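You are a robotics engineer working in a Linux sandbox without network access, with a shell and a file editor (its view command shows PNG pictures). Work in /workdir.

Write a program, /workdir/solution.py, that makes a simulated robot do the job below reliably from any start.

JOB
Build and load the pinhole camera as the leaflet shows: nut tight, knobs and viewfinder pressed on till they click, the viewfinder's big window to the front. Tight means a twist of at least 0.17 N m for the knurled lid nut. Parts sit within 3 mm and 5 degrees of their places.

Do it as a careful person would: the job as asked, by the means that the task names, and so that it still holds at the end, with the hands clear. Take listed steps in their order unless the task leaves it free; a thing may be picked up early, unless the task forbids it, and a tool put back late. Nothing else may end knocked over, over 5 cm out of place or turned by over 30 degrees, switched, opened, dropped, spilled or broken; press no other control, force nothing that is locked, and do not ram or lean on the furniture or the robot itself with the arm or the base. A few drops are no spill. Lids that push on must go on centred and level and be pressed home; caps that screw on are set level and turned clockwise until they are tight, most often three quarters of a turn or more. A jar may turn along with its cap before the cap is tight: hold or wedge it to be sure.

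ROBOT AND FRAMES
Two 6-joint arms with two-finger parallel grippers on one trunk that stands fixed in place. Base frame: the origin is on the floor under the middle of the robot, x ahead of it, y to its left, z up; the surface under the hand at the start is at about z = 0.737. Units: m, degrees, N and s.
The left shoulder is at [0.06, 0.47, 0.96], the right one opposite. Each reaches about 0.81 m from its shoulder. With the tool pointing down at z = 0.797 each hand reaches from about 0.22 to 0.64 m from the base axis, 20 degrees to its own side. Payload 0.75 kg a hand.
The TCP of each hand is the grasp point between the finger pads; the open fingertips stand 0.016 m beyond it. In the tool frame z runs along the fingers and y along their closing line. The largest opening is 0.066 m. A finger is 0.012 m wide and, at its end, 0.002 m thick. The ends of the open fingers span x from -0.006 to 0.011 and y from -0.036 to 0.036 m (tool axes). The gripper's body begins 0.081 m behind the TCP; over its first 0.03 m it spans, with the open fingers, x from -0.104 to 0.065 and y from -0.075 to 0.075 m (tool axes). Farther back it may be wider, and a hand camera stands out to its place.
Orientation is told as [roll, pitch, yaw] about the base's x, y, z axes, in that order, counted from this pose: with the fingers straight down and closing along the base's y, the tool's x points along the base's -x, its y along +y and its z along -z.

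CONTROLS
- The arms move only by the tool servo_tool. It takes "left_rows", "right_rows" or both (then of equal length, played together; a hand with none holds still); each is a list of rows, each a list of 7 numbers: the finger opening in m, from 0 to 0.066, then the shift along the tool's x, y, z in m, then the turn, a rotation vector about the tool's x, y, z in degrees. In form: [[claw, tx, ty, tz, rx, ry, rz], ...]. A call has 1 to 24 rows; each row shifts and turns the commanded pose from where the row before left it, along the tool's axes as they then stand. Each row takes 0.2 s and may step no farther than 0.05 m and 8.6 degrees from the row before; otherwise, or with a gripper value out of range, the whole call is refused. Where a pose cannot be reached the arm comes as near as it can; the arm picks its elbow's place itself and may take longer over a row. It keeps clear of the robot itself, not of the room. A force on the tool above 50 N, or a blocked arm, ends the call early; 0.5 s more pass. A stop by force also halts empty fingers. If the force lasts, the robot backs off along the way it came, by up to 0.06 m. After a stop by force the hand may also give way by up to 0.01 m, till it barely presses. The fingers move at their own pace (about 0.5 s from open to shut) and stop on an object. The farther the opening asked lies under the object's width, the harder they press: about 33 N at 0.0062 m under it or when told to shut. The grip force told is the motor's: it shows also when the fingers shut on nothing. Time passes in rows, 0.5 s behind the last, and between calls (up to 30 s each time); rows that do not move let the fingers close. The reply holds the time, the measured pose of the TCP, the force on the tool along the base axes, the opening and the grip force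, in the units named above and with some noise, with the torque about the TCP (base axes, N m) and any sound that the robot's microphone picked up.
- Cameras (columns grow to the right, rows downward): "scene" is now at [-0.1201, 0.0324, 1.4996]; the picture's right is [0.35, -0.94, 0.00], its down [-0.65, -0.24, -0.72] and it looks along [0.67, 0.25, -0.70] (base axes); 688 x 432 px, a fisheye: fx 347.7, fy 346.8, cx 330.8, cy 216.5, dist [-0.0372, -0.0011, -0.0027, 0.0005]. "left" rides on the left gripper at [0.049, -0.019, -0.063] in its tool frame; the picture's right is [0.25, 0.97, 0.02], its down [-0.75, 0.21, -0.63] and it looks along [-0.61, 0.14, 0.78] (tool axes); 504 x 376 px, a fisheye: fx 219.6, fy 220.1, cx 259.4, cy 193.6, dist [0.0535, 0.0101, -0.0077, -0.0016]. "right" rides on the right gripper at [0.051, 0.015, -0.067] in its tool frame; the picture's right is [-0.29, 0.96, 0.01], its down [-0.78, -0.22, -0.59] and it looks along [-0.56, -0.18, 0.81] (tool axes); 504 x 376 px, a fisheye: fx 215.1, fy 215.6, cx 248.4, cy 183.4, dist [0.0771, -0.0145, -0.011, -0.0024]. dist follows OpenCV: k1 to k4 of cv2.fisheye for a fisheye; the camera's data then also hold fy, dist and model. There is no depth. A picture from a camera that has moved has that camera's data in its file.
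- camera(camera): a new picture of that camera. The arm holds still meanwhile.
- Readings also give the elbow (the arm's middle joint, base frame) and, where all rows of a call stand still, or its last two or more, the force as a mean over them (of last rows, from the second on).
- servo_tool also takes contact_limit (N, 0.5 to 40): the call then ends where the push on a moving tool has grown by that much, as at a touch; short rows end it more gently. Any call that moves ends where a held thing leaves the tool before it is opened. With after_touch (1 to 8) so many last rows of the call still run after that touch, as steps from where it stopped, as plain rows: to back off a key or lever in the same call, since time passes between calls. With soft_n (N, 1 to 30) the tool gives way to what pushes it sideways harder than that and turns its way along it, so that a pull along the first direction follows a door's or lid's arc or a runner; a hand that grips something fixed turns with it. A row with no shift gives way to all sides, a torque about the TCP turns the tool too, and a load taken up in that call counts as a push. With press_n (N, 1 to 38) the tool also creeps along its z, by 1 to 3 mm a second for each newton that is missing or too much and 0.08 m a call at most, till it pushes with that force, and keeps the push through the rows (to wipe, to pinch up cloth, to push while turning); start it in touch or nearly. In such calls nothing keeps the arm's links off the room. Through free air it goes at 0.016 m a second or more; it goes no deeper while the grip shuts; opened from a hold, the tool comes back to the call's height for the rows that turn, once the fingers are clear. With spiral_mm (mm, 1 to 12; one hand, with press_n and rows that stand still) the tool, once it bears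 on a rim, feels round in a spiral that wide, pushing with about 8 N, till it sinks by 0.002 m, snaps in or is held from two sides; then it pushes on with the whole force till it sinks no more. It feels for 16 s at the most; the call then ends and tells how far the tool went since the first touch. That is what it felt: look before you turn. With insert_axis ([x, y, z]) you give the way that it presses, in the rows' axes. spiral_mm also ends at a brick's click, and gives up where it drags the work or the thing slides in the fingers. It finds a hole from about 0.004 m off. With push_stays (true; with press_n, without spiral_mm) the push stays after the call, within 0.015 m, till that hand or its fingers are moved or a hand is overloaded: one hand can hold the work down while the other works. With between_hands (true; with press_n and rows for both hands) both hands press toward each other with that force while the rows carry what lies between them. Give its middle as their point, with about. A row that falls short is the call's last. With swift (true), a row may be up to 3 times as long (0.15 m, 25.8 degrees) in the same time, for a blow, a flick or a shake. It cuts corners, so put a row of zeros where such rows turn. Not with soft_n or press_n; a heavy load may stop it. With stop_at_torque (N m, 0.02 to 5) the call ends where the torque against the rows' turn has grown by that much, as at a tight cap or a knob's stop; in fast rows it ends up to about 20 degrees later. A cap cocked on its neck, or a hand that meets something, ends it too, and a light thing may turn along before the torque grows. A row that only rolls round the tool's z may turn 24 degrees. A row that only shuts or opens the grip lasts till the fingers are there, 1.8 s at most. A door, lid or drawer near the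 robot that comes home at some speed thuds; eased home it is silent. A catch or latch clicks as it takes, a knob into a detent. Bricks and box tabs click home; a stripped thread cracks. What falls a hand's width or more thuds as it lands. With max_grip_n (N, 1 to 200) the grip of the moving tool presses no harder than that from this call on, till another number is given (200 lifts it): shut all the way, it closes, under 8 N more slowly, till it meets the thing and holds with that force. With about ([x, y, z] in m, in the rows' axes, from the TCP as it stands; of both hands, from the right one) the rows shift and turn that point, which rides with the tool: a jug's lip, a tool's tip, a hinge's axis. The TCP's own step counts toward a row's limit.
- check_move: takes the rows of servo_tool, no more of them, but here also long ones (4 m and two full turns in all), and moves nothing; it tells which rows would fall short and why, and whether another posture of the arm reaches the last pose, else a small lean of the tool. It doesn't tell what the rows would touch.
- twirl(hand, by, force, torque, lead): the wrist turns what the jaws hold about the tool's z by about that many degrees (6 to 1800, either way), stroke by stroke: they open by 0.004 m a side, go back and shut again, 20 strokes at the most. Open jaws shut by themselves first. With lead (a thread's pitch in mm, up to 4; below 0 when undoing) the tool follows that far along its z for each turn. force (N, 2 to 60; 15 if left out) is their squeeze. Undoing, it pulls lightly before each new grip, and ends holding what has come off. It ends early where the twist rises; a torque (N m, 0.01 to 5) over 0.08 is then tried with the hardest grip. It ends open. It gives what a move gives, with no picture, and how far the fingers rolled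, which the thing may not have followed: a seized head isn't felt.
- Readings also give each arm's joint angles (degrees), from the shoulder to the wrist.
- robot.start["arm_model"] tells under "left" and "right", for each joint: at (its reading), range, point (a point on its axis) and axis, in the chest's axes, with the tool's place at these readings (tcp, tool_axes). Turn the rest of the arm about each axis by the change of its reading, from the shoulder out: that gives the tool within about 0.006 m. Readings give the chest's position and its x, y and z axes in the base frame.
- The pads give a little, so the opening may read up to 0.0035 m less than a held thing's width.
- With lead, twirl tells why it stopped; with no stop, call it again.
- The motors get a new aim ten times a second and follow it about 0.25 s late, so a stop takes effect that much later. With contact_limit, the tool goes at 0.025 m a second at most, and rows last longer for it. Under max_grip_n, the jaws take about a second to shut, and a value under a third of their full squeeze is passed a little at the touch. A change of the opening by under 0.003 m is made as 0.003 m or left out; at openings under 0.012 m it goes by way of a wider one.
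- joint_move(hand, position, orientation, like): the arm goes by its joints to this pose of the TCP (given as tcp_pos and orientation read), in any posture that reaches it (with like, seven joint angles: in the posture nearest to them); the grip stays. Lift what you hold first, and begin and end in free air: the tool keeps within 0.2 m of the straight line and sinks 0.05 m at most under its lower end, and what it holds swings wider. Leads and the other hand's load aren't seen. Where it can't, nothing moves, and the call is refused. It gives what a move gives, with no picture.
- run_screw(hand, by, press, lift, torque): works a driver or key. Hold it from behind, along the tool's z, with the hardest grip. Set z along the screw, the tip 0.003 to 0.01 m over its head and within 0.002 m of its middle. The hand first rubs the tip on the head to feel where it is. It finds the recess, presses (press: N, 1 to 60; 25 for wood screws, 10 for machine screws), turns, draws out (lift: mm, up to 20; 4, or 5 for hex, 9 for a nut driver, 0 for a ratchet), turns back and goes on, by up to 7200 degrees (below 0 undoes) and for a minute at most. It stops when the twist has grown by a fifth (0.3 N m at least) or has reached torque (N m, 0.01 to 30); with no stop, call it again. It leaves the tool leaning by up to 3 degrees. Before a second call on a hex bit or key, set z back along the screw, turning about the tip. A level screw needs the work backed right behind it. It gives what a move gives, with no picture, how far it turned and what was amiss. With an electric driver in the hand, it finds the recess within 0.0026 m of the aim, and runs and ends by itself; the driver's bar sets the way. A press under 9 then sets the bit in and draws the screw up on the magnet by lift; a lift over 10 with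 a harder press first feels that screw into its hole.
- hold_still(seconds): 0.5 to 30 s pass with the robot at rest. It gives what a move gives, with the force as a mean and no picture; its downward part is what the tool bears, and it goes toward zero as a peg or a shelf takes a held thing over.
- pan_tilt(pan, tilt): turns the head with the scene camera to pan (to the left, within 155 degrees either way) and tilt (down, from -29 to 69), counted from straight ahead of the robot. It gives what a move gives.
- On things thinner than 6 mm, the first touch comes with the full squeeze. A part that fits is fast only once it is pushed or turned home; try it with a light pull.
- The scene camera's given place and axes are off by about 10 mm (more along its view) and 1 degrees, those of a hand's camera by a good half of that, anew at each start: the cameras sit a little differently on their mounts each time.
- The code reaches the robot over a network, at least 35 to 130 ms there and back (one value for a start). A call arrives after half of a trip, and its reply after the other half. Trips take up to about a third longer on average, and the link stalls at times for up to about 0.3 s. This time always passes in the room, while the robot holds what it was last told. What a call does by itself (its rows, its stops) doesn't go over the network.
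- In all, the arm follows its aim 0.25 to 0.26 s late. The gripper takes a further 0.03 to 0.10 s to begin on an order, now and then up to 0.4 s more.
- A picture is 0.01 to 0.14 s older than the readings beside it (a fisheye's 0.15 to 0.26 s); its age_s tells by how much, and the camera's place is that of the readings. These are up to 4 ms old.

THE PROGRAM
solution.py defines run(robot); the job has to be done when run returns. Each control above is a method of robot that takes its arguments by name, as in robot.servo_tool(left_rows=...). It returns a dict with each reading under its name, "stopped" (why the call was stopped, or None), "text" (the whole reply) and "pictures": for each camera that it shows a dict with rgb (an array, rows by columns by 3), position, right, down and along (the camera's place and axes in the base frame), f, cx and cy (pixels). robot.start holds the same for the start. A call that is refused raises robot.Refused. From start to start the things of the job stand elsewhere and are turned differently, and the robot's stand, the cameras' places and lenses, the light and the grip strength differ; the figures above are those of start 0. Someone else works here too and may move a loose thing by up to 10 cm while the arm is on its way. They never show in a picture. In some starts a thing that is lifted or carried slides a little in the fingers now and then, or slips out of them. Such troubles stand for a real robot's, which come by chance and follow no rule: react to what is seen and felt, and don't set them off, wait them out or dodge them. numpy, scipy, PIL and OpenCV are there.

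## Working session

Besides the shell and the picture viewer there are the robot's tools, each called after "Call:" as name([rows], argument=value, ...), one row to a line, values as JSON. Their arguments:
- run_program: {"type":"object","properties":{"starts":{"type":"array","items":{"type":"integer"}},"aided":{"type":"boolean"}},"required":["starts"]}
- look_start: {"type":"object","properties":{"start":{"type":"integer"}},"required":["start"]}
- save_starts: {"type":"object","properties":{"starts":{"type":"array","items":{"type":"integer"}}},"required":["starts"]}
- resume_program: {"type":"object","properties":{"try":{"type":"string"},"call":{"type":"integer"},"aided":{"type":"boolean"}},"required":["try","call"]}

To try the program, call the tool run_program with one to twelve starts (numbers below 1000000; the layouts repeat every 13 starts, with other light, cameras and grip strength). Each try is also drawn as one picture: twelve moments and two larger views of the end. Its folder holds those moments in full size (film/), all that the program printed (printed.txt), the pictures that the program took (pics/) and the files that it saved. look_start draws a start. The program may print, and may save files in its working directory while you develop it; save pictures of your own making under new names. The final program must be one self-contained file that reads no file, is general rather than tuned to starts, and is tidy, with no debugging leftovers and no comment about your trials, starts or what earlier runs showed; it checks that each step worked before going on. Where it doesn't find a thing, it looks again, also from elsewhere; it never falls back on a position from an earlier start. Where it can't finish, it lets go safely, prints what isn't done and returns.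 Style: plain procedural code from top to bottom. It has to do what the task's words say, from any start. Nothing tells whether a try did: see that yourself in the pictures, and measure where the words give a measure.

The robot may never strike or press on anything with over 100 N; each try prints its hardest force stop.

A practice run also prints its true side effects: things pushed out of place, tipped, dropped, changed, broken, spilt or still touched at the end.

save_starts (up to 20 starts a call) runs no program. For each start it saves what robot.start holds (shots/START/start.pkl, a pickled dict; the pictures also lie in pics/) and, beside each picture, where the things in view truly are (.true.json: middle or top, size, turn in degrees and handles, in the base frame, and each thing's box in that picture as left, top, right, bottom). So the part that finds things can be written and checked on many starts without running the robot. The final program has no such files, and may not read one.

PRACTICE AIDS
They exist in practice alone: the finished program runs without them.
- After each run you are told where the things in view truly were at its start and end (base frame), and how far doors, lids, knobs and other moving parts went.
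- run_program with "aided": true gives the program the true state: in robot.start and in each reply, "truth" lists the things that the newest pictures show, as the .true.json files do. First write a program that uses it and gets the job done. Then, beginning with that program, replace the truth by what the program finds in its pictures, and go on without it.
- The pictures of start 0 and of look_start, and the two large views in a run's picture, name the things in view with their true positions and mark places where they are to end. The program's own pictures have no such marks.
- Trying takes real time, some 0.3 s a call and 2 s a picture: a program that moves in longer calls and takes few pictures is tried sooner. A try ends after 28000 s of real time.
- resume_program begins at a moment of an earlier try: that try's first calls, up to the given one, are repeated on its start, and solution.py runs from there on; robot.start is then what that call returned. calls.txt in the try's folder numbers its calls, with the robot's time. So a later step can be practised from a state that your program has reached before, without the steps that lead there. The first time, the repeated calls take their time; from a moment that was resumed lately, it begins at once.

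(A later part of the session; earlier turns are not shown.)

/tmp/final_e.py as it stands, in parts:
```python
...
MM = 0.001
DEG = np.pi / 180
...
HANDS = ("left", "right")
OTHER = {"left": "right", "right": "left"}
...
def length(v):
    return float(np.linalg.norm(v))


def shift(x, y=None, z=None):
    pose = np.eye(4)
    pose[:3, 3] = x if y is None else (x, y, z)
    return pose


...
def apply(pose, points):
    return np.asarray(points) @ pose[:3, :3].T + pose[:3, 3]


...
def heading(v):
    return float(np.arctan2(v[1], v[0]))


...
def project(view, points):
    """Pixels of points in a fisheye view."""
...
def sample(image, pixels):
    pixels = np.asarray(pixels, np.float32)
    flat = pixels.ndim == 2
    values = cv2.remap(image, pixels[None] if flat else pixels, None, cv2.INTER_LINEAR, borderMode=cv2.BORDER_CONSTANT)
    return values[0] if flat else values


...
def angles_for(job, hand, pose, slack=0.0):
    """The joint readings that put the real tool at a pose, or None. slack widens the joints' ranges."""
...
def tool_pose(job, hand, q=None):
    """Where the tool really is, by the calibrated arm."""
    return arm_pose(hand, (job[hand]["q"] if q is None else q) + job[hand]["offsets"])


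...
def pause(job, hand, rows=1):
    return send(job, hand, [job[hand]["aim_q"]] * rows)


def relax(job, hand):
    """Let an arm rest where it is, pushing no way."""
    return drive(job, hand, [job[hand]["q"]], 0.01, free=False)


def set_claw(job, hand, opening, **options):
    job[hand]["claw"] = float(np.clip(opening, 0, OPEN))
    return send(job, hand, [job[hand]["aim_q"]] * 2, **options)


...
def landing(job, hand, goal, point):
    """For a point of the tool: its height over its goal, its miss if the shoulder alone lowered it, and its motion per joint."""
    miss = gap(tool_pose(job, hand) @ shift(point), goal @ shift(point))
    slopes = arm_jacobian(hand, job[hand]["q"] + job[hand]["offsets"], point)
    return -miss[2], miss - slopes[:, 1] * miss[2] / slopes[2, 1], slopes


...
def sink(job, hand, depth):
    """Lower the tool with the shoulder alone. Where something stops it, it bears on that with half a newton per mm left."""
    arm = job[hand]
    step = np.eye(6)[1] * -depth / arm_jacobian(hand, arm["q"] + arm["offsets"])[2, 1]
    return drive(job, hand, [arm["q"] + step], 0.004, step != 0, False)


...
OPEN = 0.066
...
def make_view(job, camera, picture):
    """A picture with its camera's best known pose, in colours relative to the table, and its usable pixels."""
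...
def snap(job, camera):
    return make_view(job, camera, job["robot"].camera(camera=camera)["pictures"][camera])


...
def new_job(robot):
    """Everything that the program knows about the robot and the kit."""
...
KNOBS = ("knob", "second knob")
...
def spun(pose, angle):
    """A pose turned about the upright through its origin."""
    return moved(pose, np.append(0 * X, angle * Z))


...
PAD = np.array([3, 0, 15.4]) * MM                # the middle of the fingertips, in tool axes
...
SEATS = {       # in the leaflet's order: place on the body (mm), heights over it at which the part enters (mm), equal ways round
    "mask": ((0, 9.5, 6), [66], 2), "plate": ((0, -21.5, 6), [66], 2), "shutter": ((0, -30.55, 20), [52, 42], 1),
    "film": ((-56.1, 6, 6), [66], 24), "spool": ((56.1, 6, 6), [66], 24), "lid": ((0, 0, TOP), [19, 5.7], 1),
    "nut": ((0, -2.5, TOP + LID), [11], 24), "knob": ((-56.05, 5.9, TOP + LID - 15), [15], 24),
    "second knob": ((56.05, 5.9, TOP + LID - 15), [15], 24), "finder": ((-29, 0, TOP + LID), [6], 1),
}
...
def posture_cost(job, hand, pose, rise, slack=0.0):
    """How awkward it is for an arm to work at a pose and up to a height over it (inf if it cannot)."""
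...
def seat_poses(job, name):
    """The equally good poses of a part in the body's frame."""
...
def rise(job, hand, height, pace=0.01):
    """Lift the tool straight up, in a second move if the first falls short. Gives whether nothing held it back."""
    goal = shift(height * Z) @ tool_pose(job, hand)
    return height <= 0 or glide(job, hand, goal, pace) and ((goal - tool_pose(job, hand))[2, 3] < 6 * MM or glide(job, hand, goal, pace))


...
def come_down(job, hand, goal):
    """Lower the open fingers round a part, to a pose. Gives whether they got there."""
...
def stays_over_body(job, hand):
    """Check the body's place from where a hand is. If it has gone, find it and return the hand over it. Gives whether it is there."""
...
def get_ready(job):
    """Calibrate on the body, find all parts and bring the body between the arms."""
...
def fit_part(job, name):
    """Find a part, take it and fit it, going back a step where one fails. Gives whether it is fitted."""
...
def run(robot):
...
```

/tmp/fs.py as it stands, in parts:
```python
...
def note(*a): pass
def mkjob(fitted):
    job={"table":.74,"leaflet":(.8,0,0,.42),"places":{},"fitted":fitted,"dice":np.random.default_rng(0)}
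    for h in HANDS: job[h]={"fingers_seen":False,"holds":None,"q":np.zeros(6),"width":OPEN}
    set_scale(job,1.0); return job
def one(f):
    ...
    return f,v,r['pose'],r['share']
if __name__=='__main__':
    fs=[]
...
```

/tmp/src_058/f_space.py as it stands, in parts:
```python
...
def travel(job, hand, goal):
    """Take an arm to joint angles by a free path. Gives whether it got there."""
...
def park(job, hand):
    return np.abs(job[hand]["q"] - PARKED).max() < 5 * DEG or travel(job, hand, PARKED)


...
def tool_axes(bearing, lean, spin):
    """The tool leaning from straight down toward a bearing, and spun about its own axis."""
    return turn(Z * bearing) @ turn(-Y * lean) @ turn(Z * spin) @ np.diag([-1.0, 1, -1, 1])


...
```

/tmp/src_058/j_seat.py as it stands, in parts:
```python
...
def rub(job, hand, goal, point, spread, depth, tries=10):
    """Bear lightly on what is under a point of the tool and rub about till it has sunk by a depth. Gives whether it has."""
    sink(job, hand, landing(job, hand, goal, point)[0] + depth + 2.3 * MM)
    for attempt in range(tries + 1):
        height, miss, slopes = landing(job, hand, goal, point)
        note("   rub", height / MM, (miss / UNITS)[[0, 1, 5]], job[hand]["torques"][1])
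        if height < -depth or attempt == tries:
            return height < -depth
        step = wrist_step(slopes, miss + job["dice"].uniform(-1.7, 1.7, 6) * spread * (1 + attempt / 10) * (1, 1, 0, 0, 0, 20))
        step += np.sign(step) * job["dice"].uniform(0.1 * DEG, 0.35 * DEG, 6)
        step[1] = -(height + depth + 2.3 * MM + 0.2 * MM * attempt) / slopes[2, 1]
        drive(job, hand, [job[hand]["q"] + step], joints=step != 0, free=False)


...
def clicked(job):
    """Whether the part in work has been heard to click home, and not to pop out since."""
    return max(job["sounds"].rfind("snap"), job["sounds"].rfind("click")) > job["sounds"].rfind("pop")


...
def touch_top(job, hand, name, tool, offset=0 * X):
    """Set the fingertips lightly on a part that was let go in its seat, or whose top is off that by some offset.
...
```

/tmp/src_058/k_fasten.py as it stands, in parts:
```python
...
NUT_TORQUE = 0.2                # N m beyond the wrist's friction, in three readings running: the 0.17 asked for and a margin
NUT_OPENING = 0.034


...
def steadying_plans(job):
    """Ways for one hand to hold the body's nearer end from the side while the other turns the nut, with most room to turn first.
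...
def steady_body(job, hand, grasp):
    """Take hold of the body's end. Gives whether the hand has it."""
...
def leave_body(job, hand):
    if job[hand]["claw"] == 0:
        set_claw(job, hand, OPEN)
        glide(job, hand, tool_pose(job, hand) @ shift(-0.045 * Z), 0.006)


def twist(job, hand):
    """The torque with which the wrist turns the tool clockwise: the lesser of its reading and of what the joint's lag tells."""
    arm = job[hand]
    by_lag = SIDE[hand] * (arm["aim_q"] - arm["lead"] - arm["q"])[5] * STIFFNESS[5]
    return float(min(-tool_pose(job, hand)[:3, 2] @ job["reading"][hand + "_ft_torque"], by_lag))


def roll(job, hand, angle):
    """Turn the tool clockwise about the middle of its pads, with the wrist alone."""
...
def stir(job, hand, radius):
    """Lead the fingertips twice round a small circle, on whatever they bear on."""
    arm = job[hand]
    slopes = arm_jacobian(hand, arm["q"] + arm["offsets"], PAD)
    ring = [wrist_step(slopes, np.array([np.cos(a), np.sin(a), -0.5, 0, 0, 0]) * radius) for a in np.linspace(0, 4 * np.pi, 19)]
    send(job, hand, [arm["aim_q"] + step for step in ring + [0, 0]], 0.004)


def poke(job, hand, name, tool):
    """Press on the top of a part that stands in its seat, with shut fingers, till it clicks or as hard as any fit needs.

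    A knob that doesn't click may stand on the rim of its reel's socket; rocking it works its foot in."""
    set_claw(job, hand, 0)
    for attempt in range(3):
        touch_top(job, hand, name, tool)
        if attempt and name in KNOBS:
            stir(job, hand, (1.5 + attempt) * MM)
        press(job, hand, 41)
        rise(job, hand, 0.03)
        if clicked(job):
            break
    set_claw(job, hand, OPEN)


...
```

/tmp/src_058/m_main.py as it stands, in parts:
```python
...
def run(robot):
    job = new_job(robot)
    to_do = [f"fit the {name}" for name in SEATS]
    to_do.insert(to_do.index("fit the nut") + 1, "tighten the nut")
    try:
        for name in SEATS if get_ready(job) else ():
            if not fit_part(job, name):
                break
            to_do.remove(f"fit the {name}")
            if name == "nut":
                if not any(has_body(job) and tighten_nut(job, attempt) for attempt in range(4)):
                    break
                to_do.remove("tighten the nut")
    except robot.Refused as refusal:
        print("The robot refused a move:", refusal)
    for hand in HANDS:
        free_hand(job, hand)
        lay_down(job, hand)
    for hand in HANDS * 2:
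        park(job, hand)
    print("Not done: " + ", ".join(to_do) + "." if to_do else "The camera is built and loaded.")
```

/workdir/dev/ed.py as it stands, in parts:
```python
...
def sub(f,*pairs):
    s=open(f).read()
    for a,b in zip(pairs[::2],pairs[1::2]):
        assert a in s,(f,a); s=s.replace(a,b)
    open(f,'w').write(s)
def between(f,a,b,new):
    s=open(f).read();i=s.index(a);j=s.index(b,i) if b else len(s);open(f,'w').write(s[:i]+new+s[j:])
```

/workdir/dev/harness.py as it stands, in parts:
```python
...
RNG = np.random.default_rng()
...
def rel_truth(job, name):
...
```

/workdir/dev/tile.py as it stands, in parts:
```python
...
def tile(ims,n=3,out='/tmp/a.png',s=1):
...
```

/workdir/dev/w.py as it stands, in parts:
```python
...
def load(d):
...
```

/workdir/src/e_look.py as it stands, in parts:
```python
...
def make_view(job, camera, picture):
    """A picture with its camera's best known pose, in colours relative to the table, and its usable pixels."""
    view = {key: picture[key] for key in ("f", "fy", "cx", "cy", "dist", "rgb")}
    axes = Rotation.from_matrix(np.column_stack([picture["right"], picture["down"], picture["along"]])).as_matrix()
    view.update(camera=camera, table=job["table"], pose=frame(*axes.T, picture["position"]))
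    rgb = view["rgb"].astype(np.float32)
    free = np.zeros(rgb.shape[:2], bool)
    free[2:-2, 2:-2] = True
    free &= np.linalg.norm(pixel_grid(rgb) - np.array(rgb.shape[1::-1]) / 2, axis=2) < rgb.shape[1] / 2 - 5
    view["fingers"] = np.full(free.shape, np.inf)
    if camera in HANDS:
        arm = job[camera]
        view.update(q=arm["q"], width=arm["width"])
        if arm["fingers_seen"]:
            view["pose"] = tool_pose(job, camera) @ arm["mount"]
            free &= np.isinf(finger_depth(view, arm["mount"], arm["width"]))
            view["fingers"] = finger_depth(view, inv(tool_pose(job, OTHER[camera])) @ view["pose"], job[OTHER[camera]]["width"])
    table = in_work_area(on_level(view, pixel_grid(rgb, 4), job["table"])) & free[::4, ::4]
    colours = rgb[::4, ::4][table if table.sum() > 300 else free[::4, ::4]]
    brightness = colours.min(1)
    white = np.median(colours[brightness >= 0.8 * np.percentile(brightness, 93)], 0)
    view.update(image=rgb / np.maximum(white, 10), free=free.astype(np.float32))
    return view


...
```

View /tmp/a.png

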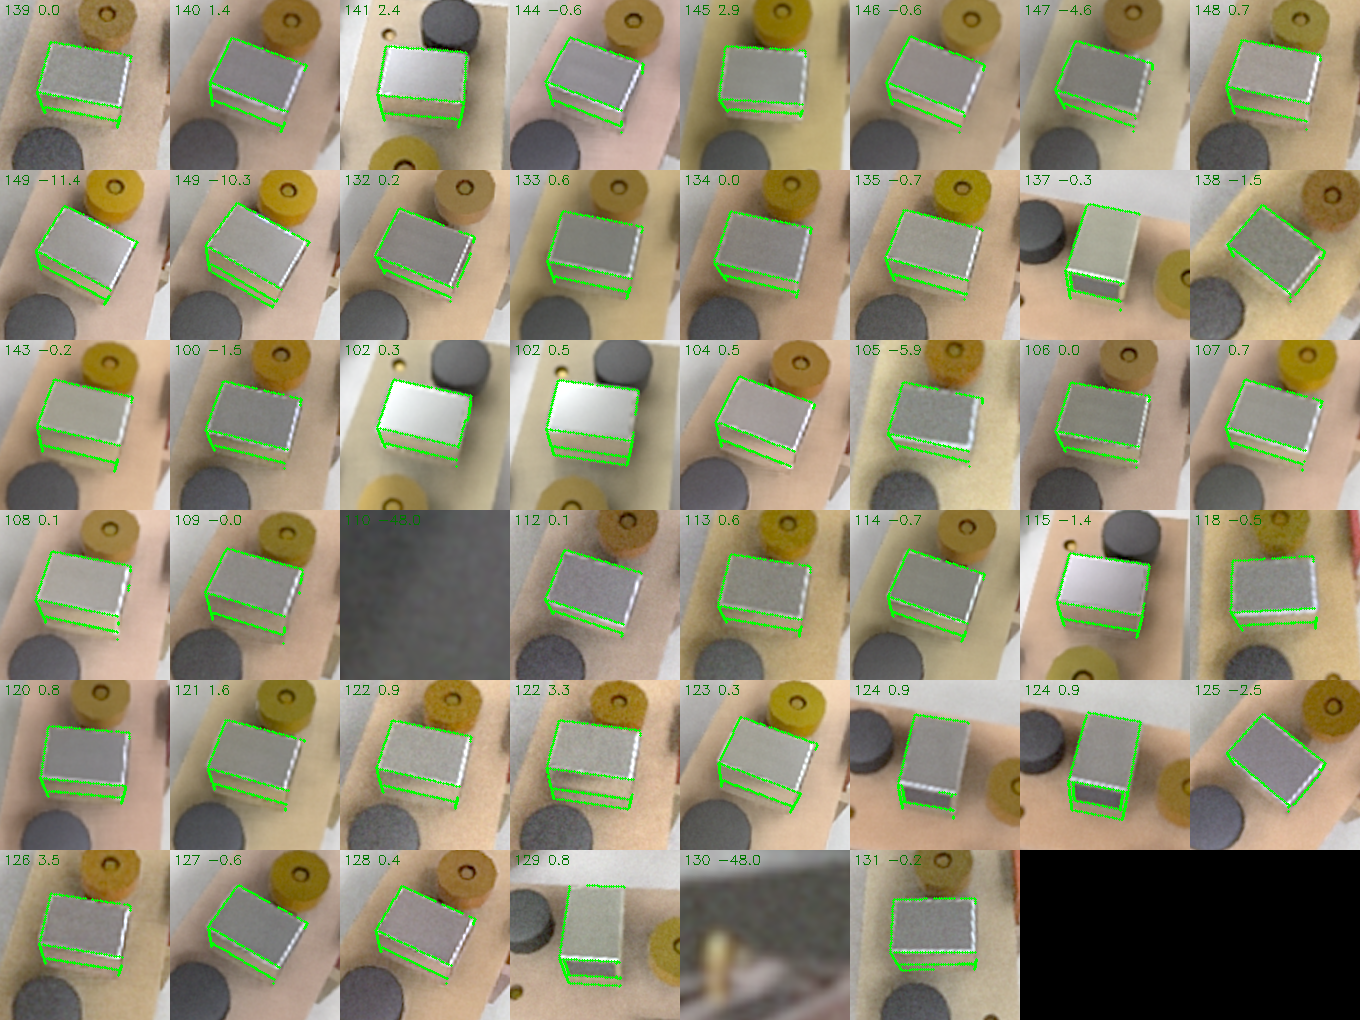

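```bash
cd /workdir && export OMP_NUM_THREADS=1 OPENBLAS_NUM_THREADS=1; cat > /tmp/fy2.py <<'EOF'
exec(open('/tmp/fs.py').read().split("if __name__")[0])
data=pickle.load(open('/tmp/fs_058.pkl','rb'))+pickle.load(open('/tmp/fs_036.pkl','rb'))
def finder_skew(job, view, up=0):
    top = job["places"]["body"] @ seat_poses(job, "finder")[0] @ shift(job["shapes"]["finder"]["high"] * Z+up*Z)
    grid = np.dstack(np.mgrid[-12:12.1:0.5, -16:16.1:0.5]) @ [X, Y] * job["scale"] * MM
    def sharpness(angle):
        patch = sample(view["image"], project(view, apply(spun(top, angle), grid)))
        return sum(np.sum(np.diff(strip.mean(1), axis=0) ** 2) for strip in (patch[:, 9:-9], patch[9:-9].swapaxes(0, 1)))
    A=np.arange(-60, 60.1, 0.5) * DEG; S=np.array([sharpness(a) for a in A])
    return A[S.argmax()]/DEG, S[np.abs(A-A[S.argmax()])>15*DEG].max()/S.max()
out=[]
for f,v,P,s in data:
    if s<.55 or f[23:26] in('110','130'): continue
    job=mkjob(list(SEATS)[:-1]); job['places']['body']=P
    out.append('%s:%.1f(%.2f)'%(f[23:26],*finder_skew(job,v)))
print(' '.join(out))
for n in('986_right','1024_left','1030_right','1040_left','1042_right','1065_left','1080_left'):
    f,v,P,s=one('/workdir/runs/058_start149/pics/%s.json'%n)
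    print(n,round(s,2),(P[:3,3]/MM).round(1),round(heading(P[:,0])/DEG,1),'cam',(v['pose'][:3,3]/MM).round(1),round(heading(v['pose'][:,0])/DEG,1))
EOF
python3 /tmp/fy2.py
```

```text
139:-0.5(0.07) 140:0.5(0.09) 141:-0.5(0.15) 144:-1.5(0.06) 145:0.5(0.14) 146:-0.5(0.09) 147:0.5(0.14) 148:0.0(0.07) 149:-10.5(0.07) 149:-11.0(0.07) 132:-0.5(0.05) 133:0.0(0.09) 134:0.0(0.09) 135:-1.0(0.06) 137:-1.0(0.11) 138:-1.5(0.11) 143:-0.5(0.11) 100:-1.5(0.07) 102:1.0(0.35) 102:0.5(0.32) 104:0.5(0.07) 105:-1.5(0.11) 106:0.5(0.06) 107:0.5(0.09) 108:-0.5(0.10) 109:-0.5(0.08) 112:0.0(0.09) 113:0.0(0.11) 114:-1.0(0.08) 115:-1.5(0.21) 118:0.0(0.11) 120:0.5(0.12) 121:0.0(0.07) 122:0.5(0.10) 122:1.0(0.08) 123:-0.5(0.07) 124:-1.0(0.15) 124:-0.5(0.18) 125:-3.0(0.07) 126:1.0(0.15) 127:-1.5(0.06) 128:-0.5(0.06) 129:1.0(0.13) 131:-1.0(0.07)
986_right 0.76 [328.6  -9.  741.2] -83.3 cam [304.1 -88.9 944.7] 126.8
1024_left 0.31 [357.   -1.4 721.7] -81.8 cam [292.4  68.7 917.1] 21.8
1030_right 0.72 [317.2   3.5 752.2] -81.3 cam [408.8 -45.3 925.4] 25.7
1040_left 0.3 [325.4  -3.9 739.6] -81.4 cam [294.7  65.3 906.2] 21.7
1042_right 0.74 [317.2   3.7 752.2] -81.4 cam [408.8 -46.6 921. ] 25.4
1065_left 0.82 [328.6  -5.6 758.4] -81.5 cam [294.3  65.6 941.8] 21.9
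1080_left 0.84 [329.9  -5.1 758.7] -81.4 cam [298.   65.6 951.3] 22.2
```

```bash
cd /workdir && grep -n "def tool_axes" -A6 src/*.py | head -12; grep -n "def travel" -A22 src/f_space.py; grep -n "def make_way" -A10 src/f_space.py; cat >> src/k_fasten.py <<'EOF'


def finder_skew(job, view):
    """The angle by which a view shows the viewfinder turned on its peg: that along which the edges of its top run."""
    top = job["places"]["body"] @ seat_poses(job, "finder")[0] @ shift(job["shapes"]["finder"]["high"] * Z)
    grid = np.dstack(np.mgrid[-12:12.1:0.5, -16:16.1:0.5]) @ [X, Y] * job["scale"] * MM

    def sharpness(angle):
        patch = sample(view["image"], project(view, apply(spun(top, angle), grid)))
        return sum(np.sum(np.diff(strip.mean(1), axis=0) ** 2) for strip in (patch[:, 9:-9], patch[9:-9].swapaxes(0, 1)))

    return max(np.arange(-60, 60.1, 0.5) * DEG, key=sharpness)


def turn_finder(job, hand, skew):
    """Take the viewfinder by its ends as it stands, and turn it back on its peg by its skew."""
    pinch = spun(job["places"]["body"] @ seat_poses(job, "finder")[0], skew) @ shift(8 * MM * Z)
    goal = min((pinch @ tool_axes(0, 0, spin) @ shift(-PAD) for spin in (0, np.pi)), key=lambda pose: posture_cost(job, hand, pose, 0.035))
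    if travel(job, hand, angles_for(job, hand, shift(0.035 * Z) @ goal)):
        set_claw(job, hand, 0.042)
        if come_down(job, hand, goal):
            relax(job, hand)
            set_claw(job, hand, 0)
            pause(job, hand, 2)
            note("  gripped", job[hand]["width"] / MM, twist(job, hand))
            roll(job, hand, skew)
            note("  rolled", job[hand]["width"] / MM, twist(job, hand))
            relax(job, hand)
            set_claw(job, hand, 0.042)
        rise(job, hand, 0.035)
        set_claw(job, hand, OPEN)


def square_finder(job, hand):
    """From above the viewfinder, turn it on its peg till it is seen to be in line with the body. Gives whether it is."""
    for attempt in range(5):
        if not stays_over_body(job, hand):
            break
        skew = finder_skew(job, snap(job, hand))
        note("  skew", skew / DEG, heading(job["places"]["body"][:, 0]) / DEG, rel_truth(job, "finder"), job["sounds"])
        if abs(skew) < 3.2 * DEG:
            return True
        if attempt < 4:
            turn_finder(job, hand, skew)
    return False
EOF
cat > /tmp/sq.py <<'EOF'

_press_on = press_on
def press_on(job, hand, seat):
    a = RNG.choice([-1, 1]) * RNG.uniform(7, 16) * DEG
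    roll(job, hand, -a); note("INJ", a / DEG)
    ok = _press_on(job, hand, spun(seat, a))
    note("PRESSED", ok, job["sounds"])
    if ok:
        for k in range(2):
            stays_over_body(job, hand); s = finder_skew(job, snap(job, hand))
            note("  skew", s / DEG, heading(job["places"]["body"][:, 0]) / DEG, rel_truth(job, "finder"), job["sounds"])
            if k == 0: turn_finder(job, hand, s)
        if abs(s) > 3.2 * DEG:
            plan = [p for p in steadying_plans(job) if p["helper"] != hand][:1]
            note("STEADY", bool(plan) and steady_body(job, plan[0]["helper"], plan[0]["grasp"]))
            note("SQUARE", square_finder(job, hand))
            leave_body(job, OTHER[hand])
    return ok
def main(robot):
    job = new_job(robot)
    get_ready(job)
    for name in ("lid", "finder"):
        fit_part(job, name)
    for hand in HANDS * 2: park(job, hand)
EOF
python3 build.py /tmp/sq.py
```

```text
src/f_space.py:197:def tool_axes(bearing, lean, spin):
src/f_space.py-198-    """The tool leaning from straight down toward a bearing, and spun about its own axis."""
src/f_space.py-199-    return turn(Z * bearing) @ turn(-Y * lean) @ turn(Z * spin) @ np.diag([-1.0, 1, -1, 1])
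src/f_space.py-200-
src/f_space.py-201-
src/f_space.py-202-def hidden_by_things(job, eye, point, ignore):
src/f_space.py-203-    way = unit(point - eye)[None]
177:def travel(job, hand, goal):
178-    """Take an arm to joint angles by a free path. Gives whether it got there."""
179-    path = None if goal is None else route(job, hand, goal)
180-    went = path is not None and (haul if job[hand]["holds"] == "body" else drive)(job, hand, path)
181-    if path and not went and strained(job, hand):
182-        back_off(job, hand)
183-    return went and (np.abs(job[hand]["q"] - goal) @ JOINT_LEVERS < 0.02 or drive(job, hand, [goal]))
184-
185-
186-def park(job, hand):
187-    return np.abs(job[hand]["q"] - PARKED).max() < 5 * DEG or travel(job, hand, PARKED)
188-
189-
190-def make_way(job, hand):
191-    """Park the other arm to leave the table to this one, which goes first if it blocks that."""
192-    return park(job, OTHER[hand]) or park(job, hand) and park(job, OTHER[hand])
193-
194-
195-# ---------------------------------------------------------------- choosing where to look from
196-
197-def tool_axes(bearing, lean, spin):
198-    """The tool leaning from straight down toward a bearing, and spun about its own axis."""
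199-    return turn(Z * bearing) @ turn(-Y * lean) @ turn(Z * spin) @ np.diag([-1.0, 1, -1, 1])
190:def make_way(job, hand):
191-    """Park the other arm to leave the table to this one, which goes first if it blocks that."""
192-    return park(job, OTHER[hand]) or park(job, hand) and park(job, OTHER[hand])
193-
194-
195-# ---------------------------------------------------------------- choosing where to look from
196-
197-def tool_axes(bearing, lean, spin):
198-    """The tool leaning from straight down toward a bearing, and spun about its own axis."""
199-    return turn(Z * bearing) @ turn(-Y * lean) @ turn(Z * spin) @ np.diag([-1.0, 1, -1, 1])
200-
3143 lines
```

Call:
run_program(starts=[149,144,148], aided=true)

```text
start 149: the program ran to its end; ended at 721 s after 361 calls; force stops 0; side effects: none; picture: runs/059_start149/film.png
truly, at the start (base frame, m): pinhole camera body middle [0.499, 0.166, 0.788], turned 109.0 degrees; film roll middle [0.732, 0.355, 0.773], turned -72.0 degrees; empty spool middle [0.722, -0.263, 0.773], turned -102.0 degrees; frame mask middle [0.5, 0.384, 0.778], turned 120.0 degrees; pinhole plate middle [0.461, 0.361, 0.778], turned -60.0 degrees; shutter slide middle [0.417, 0.336, 0.78], turned -60.0 degrees; camera lid middle [0.632, 0.118, 0.748], turned 114.0 degrees; knurled lid nut middle [0.463, -0.053, 0.747], turned 46.0 degrees; winding knob middle [0.538, -0.191, 0.759], turned 62.0 degrees; winding knob middle [0.561, -0.232, 0.759], turned 1.0 degrees; viewfinder middle [0.624, 0.285, 0.752], turned 36.0 degrees; knob holder middle [0.549, -0.212, 0.75], turned -61.0 degrees; slide holder middle [0.46, 0.361, 0.749], turned -60.0 degrees
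truly, at the end (base frame, m): pinhole camera body middle [0.324, 0.003, 0.788], turned -90.0 degrees; film roll middle [0.732, 0.355, 0.773], turned -72.0 degrees; empty spool middle [0.722, -0.263, 0.773], turned -102.0 degrees; frame mask middle [0.5, 0.384, 0.778], turned 120.0 degrees; pinhole plate middle [0.461, 0.361, 0.778], turned -60.0 degrees; shutter slide middle [0.417, 0.336, 0.78], turned -60.0 degrees; camera lid middle [0.328, 0.002, 0.824], turned -90.0 degrees; knurled lid nut middle [0.463, -0.053, 0.747], turned 46.0 degrees; winding knob middle [0.538, -0.191, 0.759], turned 62.0 degrees; winding knob middle [0.561, -0.232, 0.759], turned 1.0 degrees; viewfinder middle [0.328, 0.033, 0.836], turned -76.0 degrees; slide holder middle [0.46, 0.361, 0.749], turned -60.0 degrees
Searching for the parts.

start 144: the program ran to its end; ended at 692 s after 339 calls; force stops 0; side effects: none; picture: runs/059_start144/film.png
truly, at the start (base frame, m): pinhole camera body middle [0.374, 0.069, 0.785], turned -111.0 degrees; film roll middle [0.61, 0.034, 0.771], turned -104.0 degrees; empty spool middle [0.424, -0.004, 0.771], turned 93.0 degrees; frame mask middle [0.632, 0.28, 0.776], turned 83.0 degrees; pinhole plate middle [0.586, 0.286, 0.776], turned -97.0 degrees; shutter slide middle [0.541, 0.292, 0.778], turned -98.0 degrees; camera lid middle [0.652, -0.403, 0.747], turned -11.0 degrees; knurled lid nut middle [0.498, -0.026, 0.746], turned 40.0 degrees; winding knob middle [0.577, -0.236, 0.758], turned 46.0 degrees; winding knob middle [0.569, -0.28, 0.758], turned 76.0 degrees; viewfinder middle [0.578, 0.203, 0.75], turned -105.0 degrees; knob holder middle [0.573, -0.258, 0.749], turned -100.0 degrees
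truly, at the end (base frame, m): pinhole camera body middle [0.322, -0.004, 0.785], turned -80.0 degrees; film roll middle [0.61, 0.034, 0.771], turned -104.0 degrees; empty spool middle [0.424, -0.004, 0.771], turned 93.0 degrees; frame mask middle [0.632, 0.28, 0.776], turned 83.0 degrees; pinhole plate middle [0.586, 0.286, 0.776], turned -97.0 degrees; shutter slide middle [0.541, 0.292, 0.778], turned -98.0 degrees; camera lid middle [0.326, -0.004, 0.819], turned -80.0 degrees; knurled lid nut middle [0.498, -0.026, 0.746], turned 40.0 degrees; winding knob middle [0.577, -0.236, 0.758], turned 46.0 degrees; winding knob middle [0.569, -0.28, 0.758], turned 76.0 degrees; viewfinder middle [0.321, 0.025, 0.83], turned -72.0 degrees
Searching for the parts.

start 148: the program ran to its end; ended at 705 s after 339 calls; force stops 0; side effects: none; picture: runs/059_start148/film.png
truly, at the start (base frame, m): pinhole camera body middle [0.56, 0.028, 0.785], turned -1.0 degrees; film roll middle [0.657, 0.125, 0.771], turned 71.0 degrees; empty spool middle [0.416, 0.113, 0.771], turned -15.0 degrees; frame mask middle [0.571, 0.314, 0.776], turned -120.0 degrees; pinhole plate middle [0.536, 0.335, 0.776], turned -120.0 degrees; shutter slide middle [0.5, 0.356, 0.778], turned 60.0 degrees; camera lid middle [0.6, -0.241, 0.748], turned -105.0 degrees; winding knob middle [0.468, -0.189, 0.758], turned 21.0 degrees; winding knob middle [0.485, -0.228, 0.758], turned -78.0 degrees; viewfinder middle [0.542, 0.123, 0.751], turned 15.0 degrees; knob holder middle [0.477, -0.208, 0.75], turned -67.0 degrees
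truly, at the end (base frame, m): pinhole camera body middle [0.329, 0.001, 0.785], turned -63.0 degrees; film roll middle [0.657, 0.125, 0.771], turned 71.0 degrees; empty spool middle [0.416, 0.113, 0.771], turned -15.0 degrees; frame mask middle [0.571, 0.314, 0.776], turned -120.0 degrees; pinhole plate middle [0.536, 0.335, 0.776], turned -120.0 degrees; shutter slide middle [0.5, 0.356, 0.778], turned 60.0 degrees; camera lid middle [0.333, 0.003, 0.817], turned -62.0 degrees; knurled lid nut middle [0.548, -0.058, 0.747], turned 126.0 degrees; winding knob middle [0.468, -0.189, 0.758], turned 21.0 degrees; winding knob middle [0.485, -0.228, 0.758], turned -78.0 degrees; viewfinder middle [0.32, 0.027, 0.829], turned -75.0 degrees
Searching for the parts.
```

```bash
cd /workdir; for s in 149 144 148; do echo == $s; sed -n '/INJ/,$p' runs/059_start$s/notes.txt | grep -v "place body\|reach\|press \|rub " | cut -c1-150; done
```

```text
== 149
248 INJ 14.7
255   REPLY servo_tool {'heard': 'snap'}
259 PRESSED True snap
261   skew 14.5 -74.9 TRUE off [-1.47  0.65  0.98] yaw 15 tilt 0 snap
267   down -0.311 [ 0.58 -0.7 ]
270   gripped 26.9 -0.02
271   rolled 26.9 0.151
277   skew 15 -88.4 TRUE off [0.38 0.34 0.98] yaw 14 tilt 0 snap
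284   steady right 58 58.6
284 STEADY True
286   skew 14.5 -88.4 TRUE off [0.38 0.34 0.98] yaw 14 tilt 0 snap
295   down 0.852 [-0.5 -0.6]
298   gripped 26.2 -0.027
299   REPLY servo_tool {'stopped in row 3 (left hand)': 'the arm was blocked; the commanded pose is now the measured one'}
300   rolled 27.3 -0.264
306   skew 15 -88.5 TRUE off [-1.7   0.82 -0.02] yaw 15 tilt 1 snap
312   down 0.595 [ 0.07 -1.12]
315   gripped 26.2 -0.00772
316   rolled 27.3 1.36
322   skew 14.5 -89.5 TRUE off [-0.7   0.82 -0.02] yaw 14 tilt 1 snap
327   down 0.94 [0.73 0.61]
330   gripped 26 -0.01
331   rolled 27.5 1.63
337   skew 14 -89.7 TRUE off [-0.7   0.82 -0.02] yaw 14 tilt 1 snap
345   down -1.1 [-0.07 -0.56]
348   gripped 26.7 0.0137
349   rolled 27.7 1.25
355   skew 14 -89.6 TRUE off [ 0.3   1.82 -0.02] yaw 14 tilt 1 snap
355 SQUARE False
358 FITTED finder TRUE off [ 0.3  -0.18  0.98] yaw 14 tilt 0
361 cpu 53.5
== 144
231 INJ 7.5
237   REPLY servo_tool {'heard': 'snap'}
241 PRESSED True snap
243   skew 7.5 -74.9 TRUE off [ 0.08  0.14 -0.1 ] yaw 8 tilt 0 snap
251   down -0.757 [ 0.3  -0.98]
254   gripped 25.2 -0.053
255   rolled 25.2 0.191
261   skew 8 -80.3 TRUE off [-0.66  0.22 -0.1 ] yaw 8 tilt 0 snap
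267   steady right 58 56
267 STEADY True
269   skew 8.5 -79.9 TRUE off [-0.77 -0.25 -0.1 ] yaw 8 tilt 0 snap
274   down -0.135 [ 0.96 -0.56]
277   gripped 24.8 0.00337
278   rolled 25.2 0.939
284   skew 8 -80.4 TRUE off [ 0.4   0.54 -0.1 ] yaw 7 tilt 0 snap
294   down 0.628 [ 0.36 -0.05]
297   gripped 24.8 -0.0232
298   rolled 25.2 0.947
304   skew 8.5 -80.5 TRUE off [ 0.4   0.54 -0.1 ] yaw 7 tilt 0 snap
309   down 0.252 [0.35 0.18]
312   gripped 24.8 0.0974
313   rolled 25.2 0.946
319   skew 8 -80.7 TRUE off [ 0.5   1.03 -0.1 ] yaw 8 tilt 0 snap
324   down 0.771 [ 0.64 -0.66]
327   gripped 24.8 0.0384
328   rolled 25.2 0.967
334   skew 7.5 -80.8 TRUE off [ 0.33  0.04 -0.1 ] yaw 8 tilt 0 snap
334 SQUARE False
337 FITTED finder TRUE off [ 0.33  0.04 -0.1 ] yaw 8 tilt 0
339 cpu 47.9
== 148
234 INJ -13.5
243   REPLY servo_tool {'heard': 'snap'}
247 PRESSED True snap
249   skew -13 -74.9 TRUE off [-0.24 -0.46  0.8 ] yaw -13 tilt 0 snap
254   down 0.886 [ 0.31 -0.3 ]
257   gripped 24 -0.0349
258   rolled 24 -0.0849
264   skew -13.5 -62.7 TRUE off [-0.31  0.4   0.8 ] yaw -12 tilt 0 snap
271   steady right 72 53.7
271 STEADY True
273   skew -13 -62.9 TRUE off [-0.76 -0.49  0.8 ] yaw -12 tilt 0 snap
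278   down -0.0175 [ 0.33 -0.42]
281   gripped 24 0.000309
282   rolled 25.7 -1.04
288   skew -13 -62.5 TRUE off [-0.76 -0.49  0.8 ] yaw -12 tilt 0 snap
293   down -0.589 [0.23 0.19]
296   gripped 24.3 -0.0865
297   rolled 25.4 -1.17
303   skew -12.5 -62.5 TRUE off [ 0.13 -0.95  0.8 ] yaw -12 tilt 0 snap
308   down 0.348 [ 0.41 -0.72]
311   gripped 24 -0.0088
312   rolled 25.4 -1.24
318   skew -13 -62.5 TRUE off [ 0.13 -0.95  0.8 ] yaw -12 tilt 0 snap
323   down -0.963 [-0.39 -0.61]
326   gripped 24.3 0.00161
327   rolled 25.4 -1.28
333   skew -13.5 -62.4 TRUE off [ 0.13 -0.95  0.8 ] yaw -12 tilt 0 snap
333 SQUARE False
336 FITTED finder TRUE off [ 0.59 -0.05  0.8 ] yaw -12 tilt 0
339 cpu 52.2
```

```bash
cd /workdir && export OMP_NUM_THREADS=1 OPENBLAS_NUM_THREADS=1; cat > /tmp/fy3.py <<'EOF'
exec(open('/tmp/fs.py').read().split("if __name__")[0])
data=pickle.load(open('/tmp/fs_058.pkl','rb'))+pickle.load(open('/tmp/fs_036.pkl','rb'))
def skew(job, view, up, half):
    top = job["places"]["body"] @ seat_poses(job, "finder")[0] @ shift(job["shapes"]["finder"]["high"] * Z+up*Z)
    grid = np.dstack(np.mgrid[-12:12.1:0.5, -16:16.1:0.5]) @ [X, Y] * job["scale"] * MM
    def sharpness(angle):
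        patch = sample(view["image"], project(view, apply(spun(top, angle), grid)))
        return sum(np.sum(np.diff(strip.mean(1), axis=0) ** 2) for strip in (patch[:, 9:-9], patch[9:-9].swapaxes(0, 1))[half])
    A=np.arange(-30, 30.1, 0.5) * DEG; S=np.array([sharpness(a) for a in A])
    return A[S.argmax()]/DEG, top
ims=[];done=set();out=[]
for f,v,P,s in data:
    k=f[23:26]
    if s<.55 or k in('110','130') or k in done: continue
    done.add(k)
    job=mkjob(list(SEATS)[:-1]); job['places']['body']=P
    cam=v['camera']
    a=sorted(glob.glob(os.path.dirname(f)+'/*_%s.json'%cam),key=lambda f:int(os.path.basename(f).split('_')[0]))
    low=[g for g in a[-4:] if length(np.array(json.load(open(g))['position'])-v['pose'][:3,3])<.07]
    zs=[json.load(open(g))['position'][2] for g in low]; i=int(np.argmin(zs)); row=[]
    for g,z in list(zip(low,zs))[max(i-1,0):]:
        w=make_view(job,cam,{**json.load(open(g)),'rgb':np.ascontiguousarray(cv2.imread(g[:-4]+'png')[...,::-1])})
        held=low.index(g)<=i
        sk,top=skew(job,w,(z-zs[i]+.001)*held,(slice(1,2) if k in('124','129','137') else slice(0,1)) if held else slice(0,2)); row.append('%s%.1f'%('h'*held,sk))
        if k in('149','125','105','124','138','144'):
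            im=sample(w['image'],project(w,apply(top,np.dstack(np.mgrid[-25:25:.25,-25:25:.25])@[X,Y]*MM)))
            im=(255*np.clip(im[...,::-1]*.9,0,1)**.6).astype(np.uint8).copy();cv2.putText(im,k+' '+row[-1],(3,14),0,.5,(0,200,0),1);ims.append(im)
    out.append(k+':'+'/'.join(row))
print('  '.join(out));tile(ims,7)
EOF
python3 /tmp/fy3.py
```

```text
139:h-1.0/h-1.0/-0.5  140:h0.5/h0.5/0.5  141:h0.0/h2.0/-0.5  144:h0.5/h-1.0/-1.5  145:h0.0/h-0.5/0.5  146:h1.0/h-1.0/-0.5  147:h0.0/h0.5/0.5  148:h-0.5/h1.0/0.0  149:h-0.5/h0.0/-11.0/-10.5  132:h-1.0/h-1.0/-0.5  133:h0.0/h0.5/0.0  134:h0.5/h0.0/0.0  135:h0.0/h-1.0/-1.0  137:h1.0/h-1.0/-1.0  138:h0.5/h-2.0/-1.5  143:h1.0/h-0.5/-0.5  100:h0.0/h-0.5/-1.5  102:h1.0/h0.0/0.0/1.0  104:h0.5/h1.0/0.5  105:h-0.5/h-0.5/-1.5  106:h0.5/h1.0/0.5  107:h0.0/h0.5/0.5  108:h-0.5/h0.0/-0.5  109:h0.0/h-0.5/-0.5  112:h-1.0/h-0.5/0.0  113:h1.0/h0.5/0.0  114:h0.5/h0.0/-1.0  115:h1.0/h-0.5/-1.5  118:h0.5/h0.5/0.0  120:h1.5/h0.5/0.5  121:h0.0/h0.5/0.0  122:h2.5/h2.0/1.0/0.5  123:h-2.0/h-0.5/-0.5  124:h1.0/h0.5/-0.5/-1.0  125:h0.0/h-3.0/-3.0  126:h0.5/h0.0/1.0  127:h-0.5/h-1.0/-1.5  128:h0.0/h-1.0/-0.5  129:h0.0/h0.0/1.0  131:h-1.0/h0.0/-1.0
```

View /tmp/a.png

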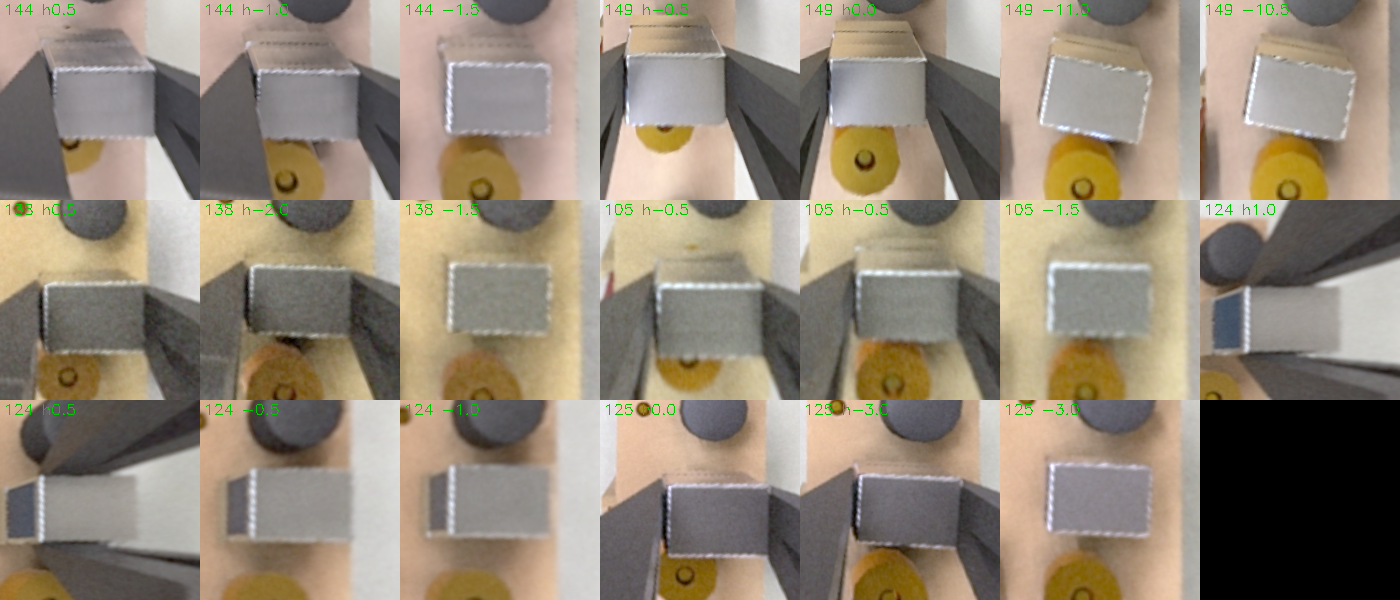

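```bash
cd /workdir && export OMP_NUM_THREADS=1 OPENBLAS_NUM_THREADS=1; cp /tmp/src_058/k_fasten.py src/k_fasten.py && python3 - <<'EOF'
exec(open('/workdir/dev/ed.py').read())
between('src/k_fasten.py','def poke(job','def press_on(job','''def finder_skew(job, view):
    """The angle by which a view shows the viewfinder turned on its peg: that along which the edges of its top run."""
    top = job["places"]["body"] @ seat_poses(job, "finder")[0] @ shift(job["shapes"]["finder"]["high"] * Z)
    grid = np.dstack(np.mgrid[-12:12.1:0.5, -16:16.1:0.5]) @ [X, Y] * job["scale"] * MM

    def sharpness(angle):
        patch = sample(view["image"], project(view, apply(spun(top, angle), grid)))
        return sum(np.sum(np.diff(strip.mean(1), axis=0) ** 2) for strip in (patch[:, 9:-9], patch[9:-9].swapaxes(0, 1)))

    return max(np.arange(-60, 60.1, 0.5) * DEG, key=sharpness)


def turn_finder(job, hand, skew):
    """Take the loose viewfinder by its ends as it stands on its peg, and turn it back by its skew."""
    pinch = spun(job["places"]["body"] @ seat_poses(job, "finder")[0], skew) @ shift(10 * MM * Z)
    goal = min((pinch @ tool_axes(0, 0, spin) @ shift(-PAD) for spin in (0, np.pi)), key=lambda pose: posture_cost(job, hand, pose, 0.035))
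    if travel(job, hand, angles_for(job, hand, shift(0.035 * Z) @ goal)):
        set_claw(job, hand, FINDER_OPENING)
        if come_down(job, hand, goal):
            relax(job, hand)
            set_claw(job, hand, 0)
            pause(job, hand, 2)
            if not clicked(job):
                roll(job, hand, skew)
            relax(job, hand)
            set_claw(job, hand, FINDER_OPENING)
        rise(job, hand, 0.035)
        set_claw(job, hand, OPEN)


def square_finder(job, hand):
    """Turn the viewfinder till it is seen to be in line with the body, since its click locks it as it stands. Gives whether it is."""
    for tries_left in (4, 3, 2, 1, 0):
        skew = finder_skew(job, snap(job, hand))
        note("  skew", skew / DEG, heading(job["places"]["body"][:, 0]) / DEG, rel_truth(job, "finder"), job["sounds"])
        if abs(skew) < 2.2 * DEG or clicked(job) or not tries_left:
            break
        turn_finder(job, hand, skew)
        if not stays_over_body(job, hand):
            return False
    return abs(skew) < 3.7 * DEG


def finder_is_square(job):
    """Whether the hand over the fitted viewfinder sees it in line with the body."""
    hand = min(HANDS, key=lambda hand: length((tool_pose(job, hand) - job["places"]["body"])[:3, 3]))
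    skew = abs(finder_skew(job, snap(job, hand))) / DEG
    print(f"The viewfinder is turned by {skew:.1f} degrees against the body.")
    return skew < 5


def poke(job, hand, name, tool):
    """Press on the top of a part that stands in its seat, with shut fingers, till it clicks or as hard as any fit needs.

    A knob that doesn't click may stand on the rim of its reel's socket; rocking it works its foot in."""
    for attempt in range(3):
        if clicked(job) or name == "finder" and not square_finder(job, hand):
            break
        set_claw(job, hand, 0)
        touch_top(job, hand, name, tool)
        if attempt and name in KNOBS:
            stir(job, hand, (1.5 + attempt) * MM)
        press(job, hand, 41)
        rise(job, hand, 0.03)
        set_claw(job, hand, OPEN)


''')
sub('src/k_fasten.py','NUT_OPENING = 0.034\n','NUT_OPENING, FINDER_OPENING = 0.034, 0.044\n')
sub('src/j_seat.py','''    sink(job, hand, landing(job, hand, goal, point)[0] + depth + 2.3 * MM)
    for attempt in range(tries + 1):''','''    wiggle = np.array([1, 1, 0, 0, 0, 0 if job[hand]["holds"] == "finder" else 20]) * spread      # only the hand keeps the viewfinder square
    sink(job, hand, landing(job, hand, goal, point)[0] + depth + 2.3 * MM)
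    for attempt in range(tries + 1):''',
'job["dice"].uniform(-1.7, 1.7, 6) * spread * (1 + attempt / 10) * (1, 1, 0, 0, 0, 20))','job["dice"].uniform(-1.7, 1.7, 6) * wiggle * (1 + attempt / 10))')
sub('src/m_main.py','''    to_do = [f"fit the {name}" for name in SEATS]
''','''    to_do = [f"fit the {name}" for name in SEATS] + ["set the finder square"]
''','''                to_do.remove("tighten the nut")
''','''                to_do.remove("tighten the nut")
            if name == "finder" and finder_is_square(job):
                to_do.remove("set the finder square")
''')
EOF
python3 build.py && python3 dev/lint.py
cat > /tmp/sq.py <<'EOF'

_press, _poke = press, poke
def press(job, hand, most):
    if job[hand]["holds"] != "finder": _press(job, hand, most)
def poke(job, hand, name, tool):
    if name == "finder":
        global roll
        a = RNG.choice([-1, 1]) * RNG.uniform(6, 25) * DEG
        keep = roll; roll = lambda job, hand, angle: keep(job, hand, -a)
        turn_finder(job, hand, finder_skew(job, snap(job, hand))); roll = keep
        stays_over_body(job, hand); note("INJ", a / DEG)
    _poke(job, hand, name, tool)
def main(robot):
    job = new_job(robot)
    get_ready(job)
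    for name in ("lid", "nut", "finder"):
        fit_part(job, name)
    finder_is_square(job)
    for hand in HANDS * 2: park(job, hand)
EOF
python3 build.py /tmp/sq.py
```

```text
2968 lines
unused {'run'} | long lines 0 | lines 2968
3147 lines
```

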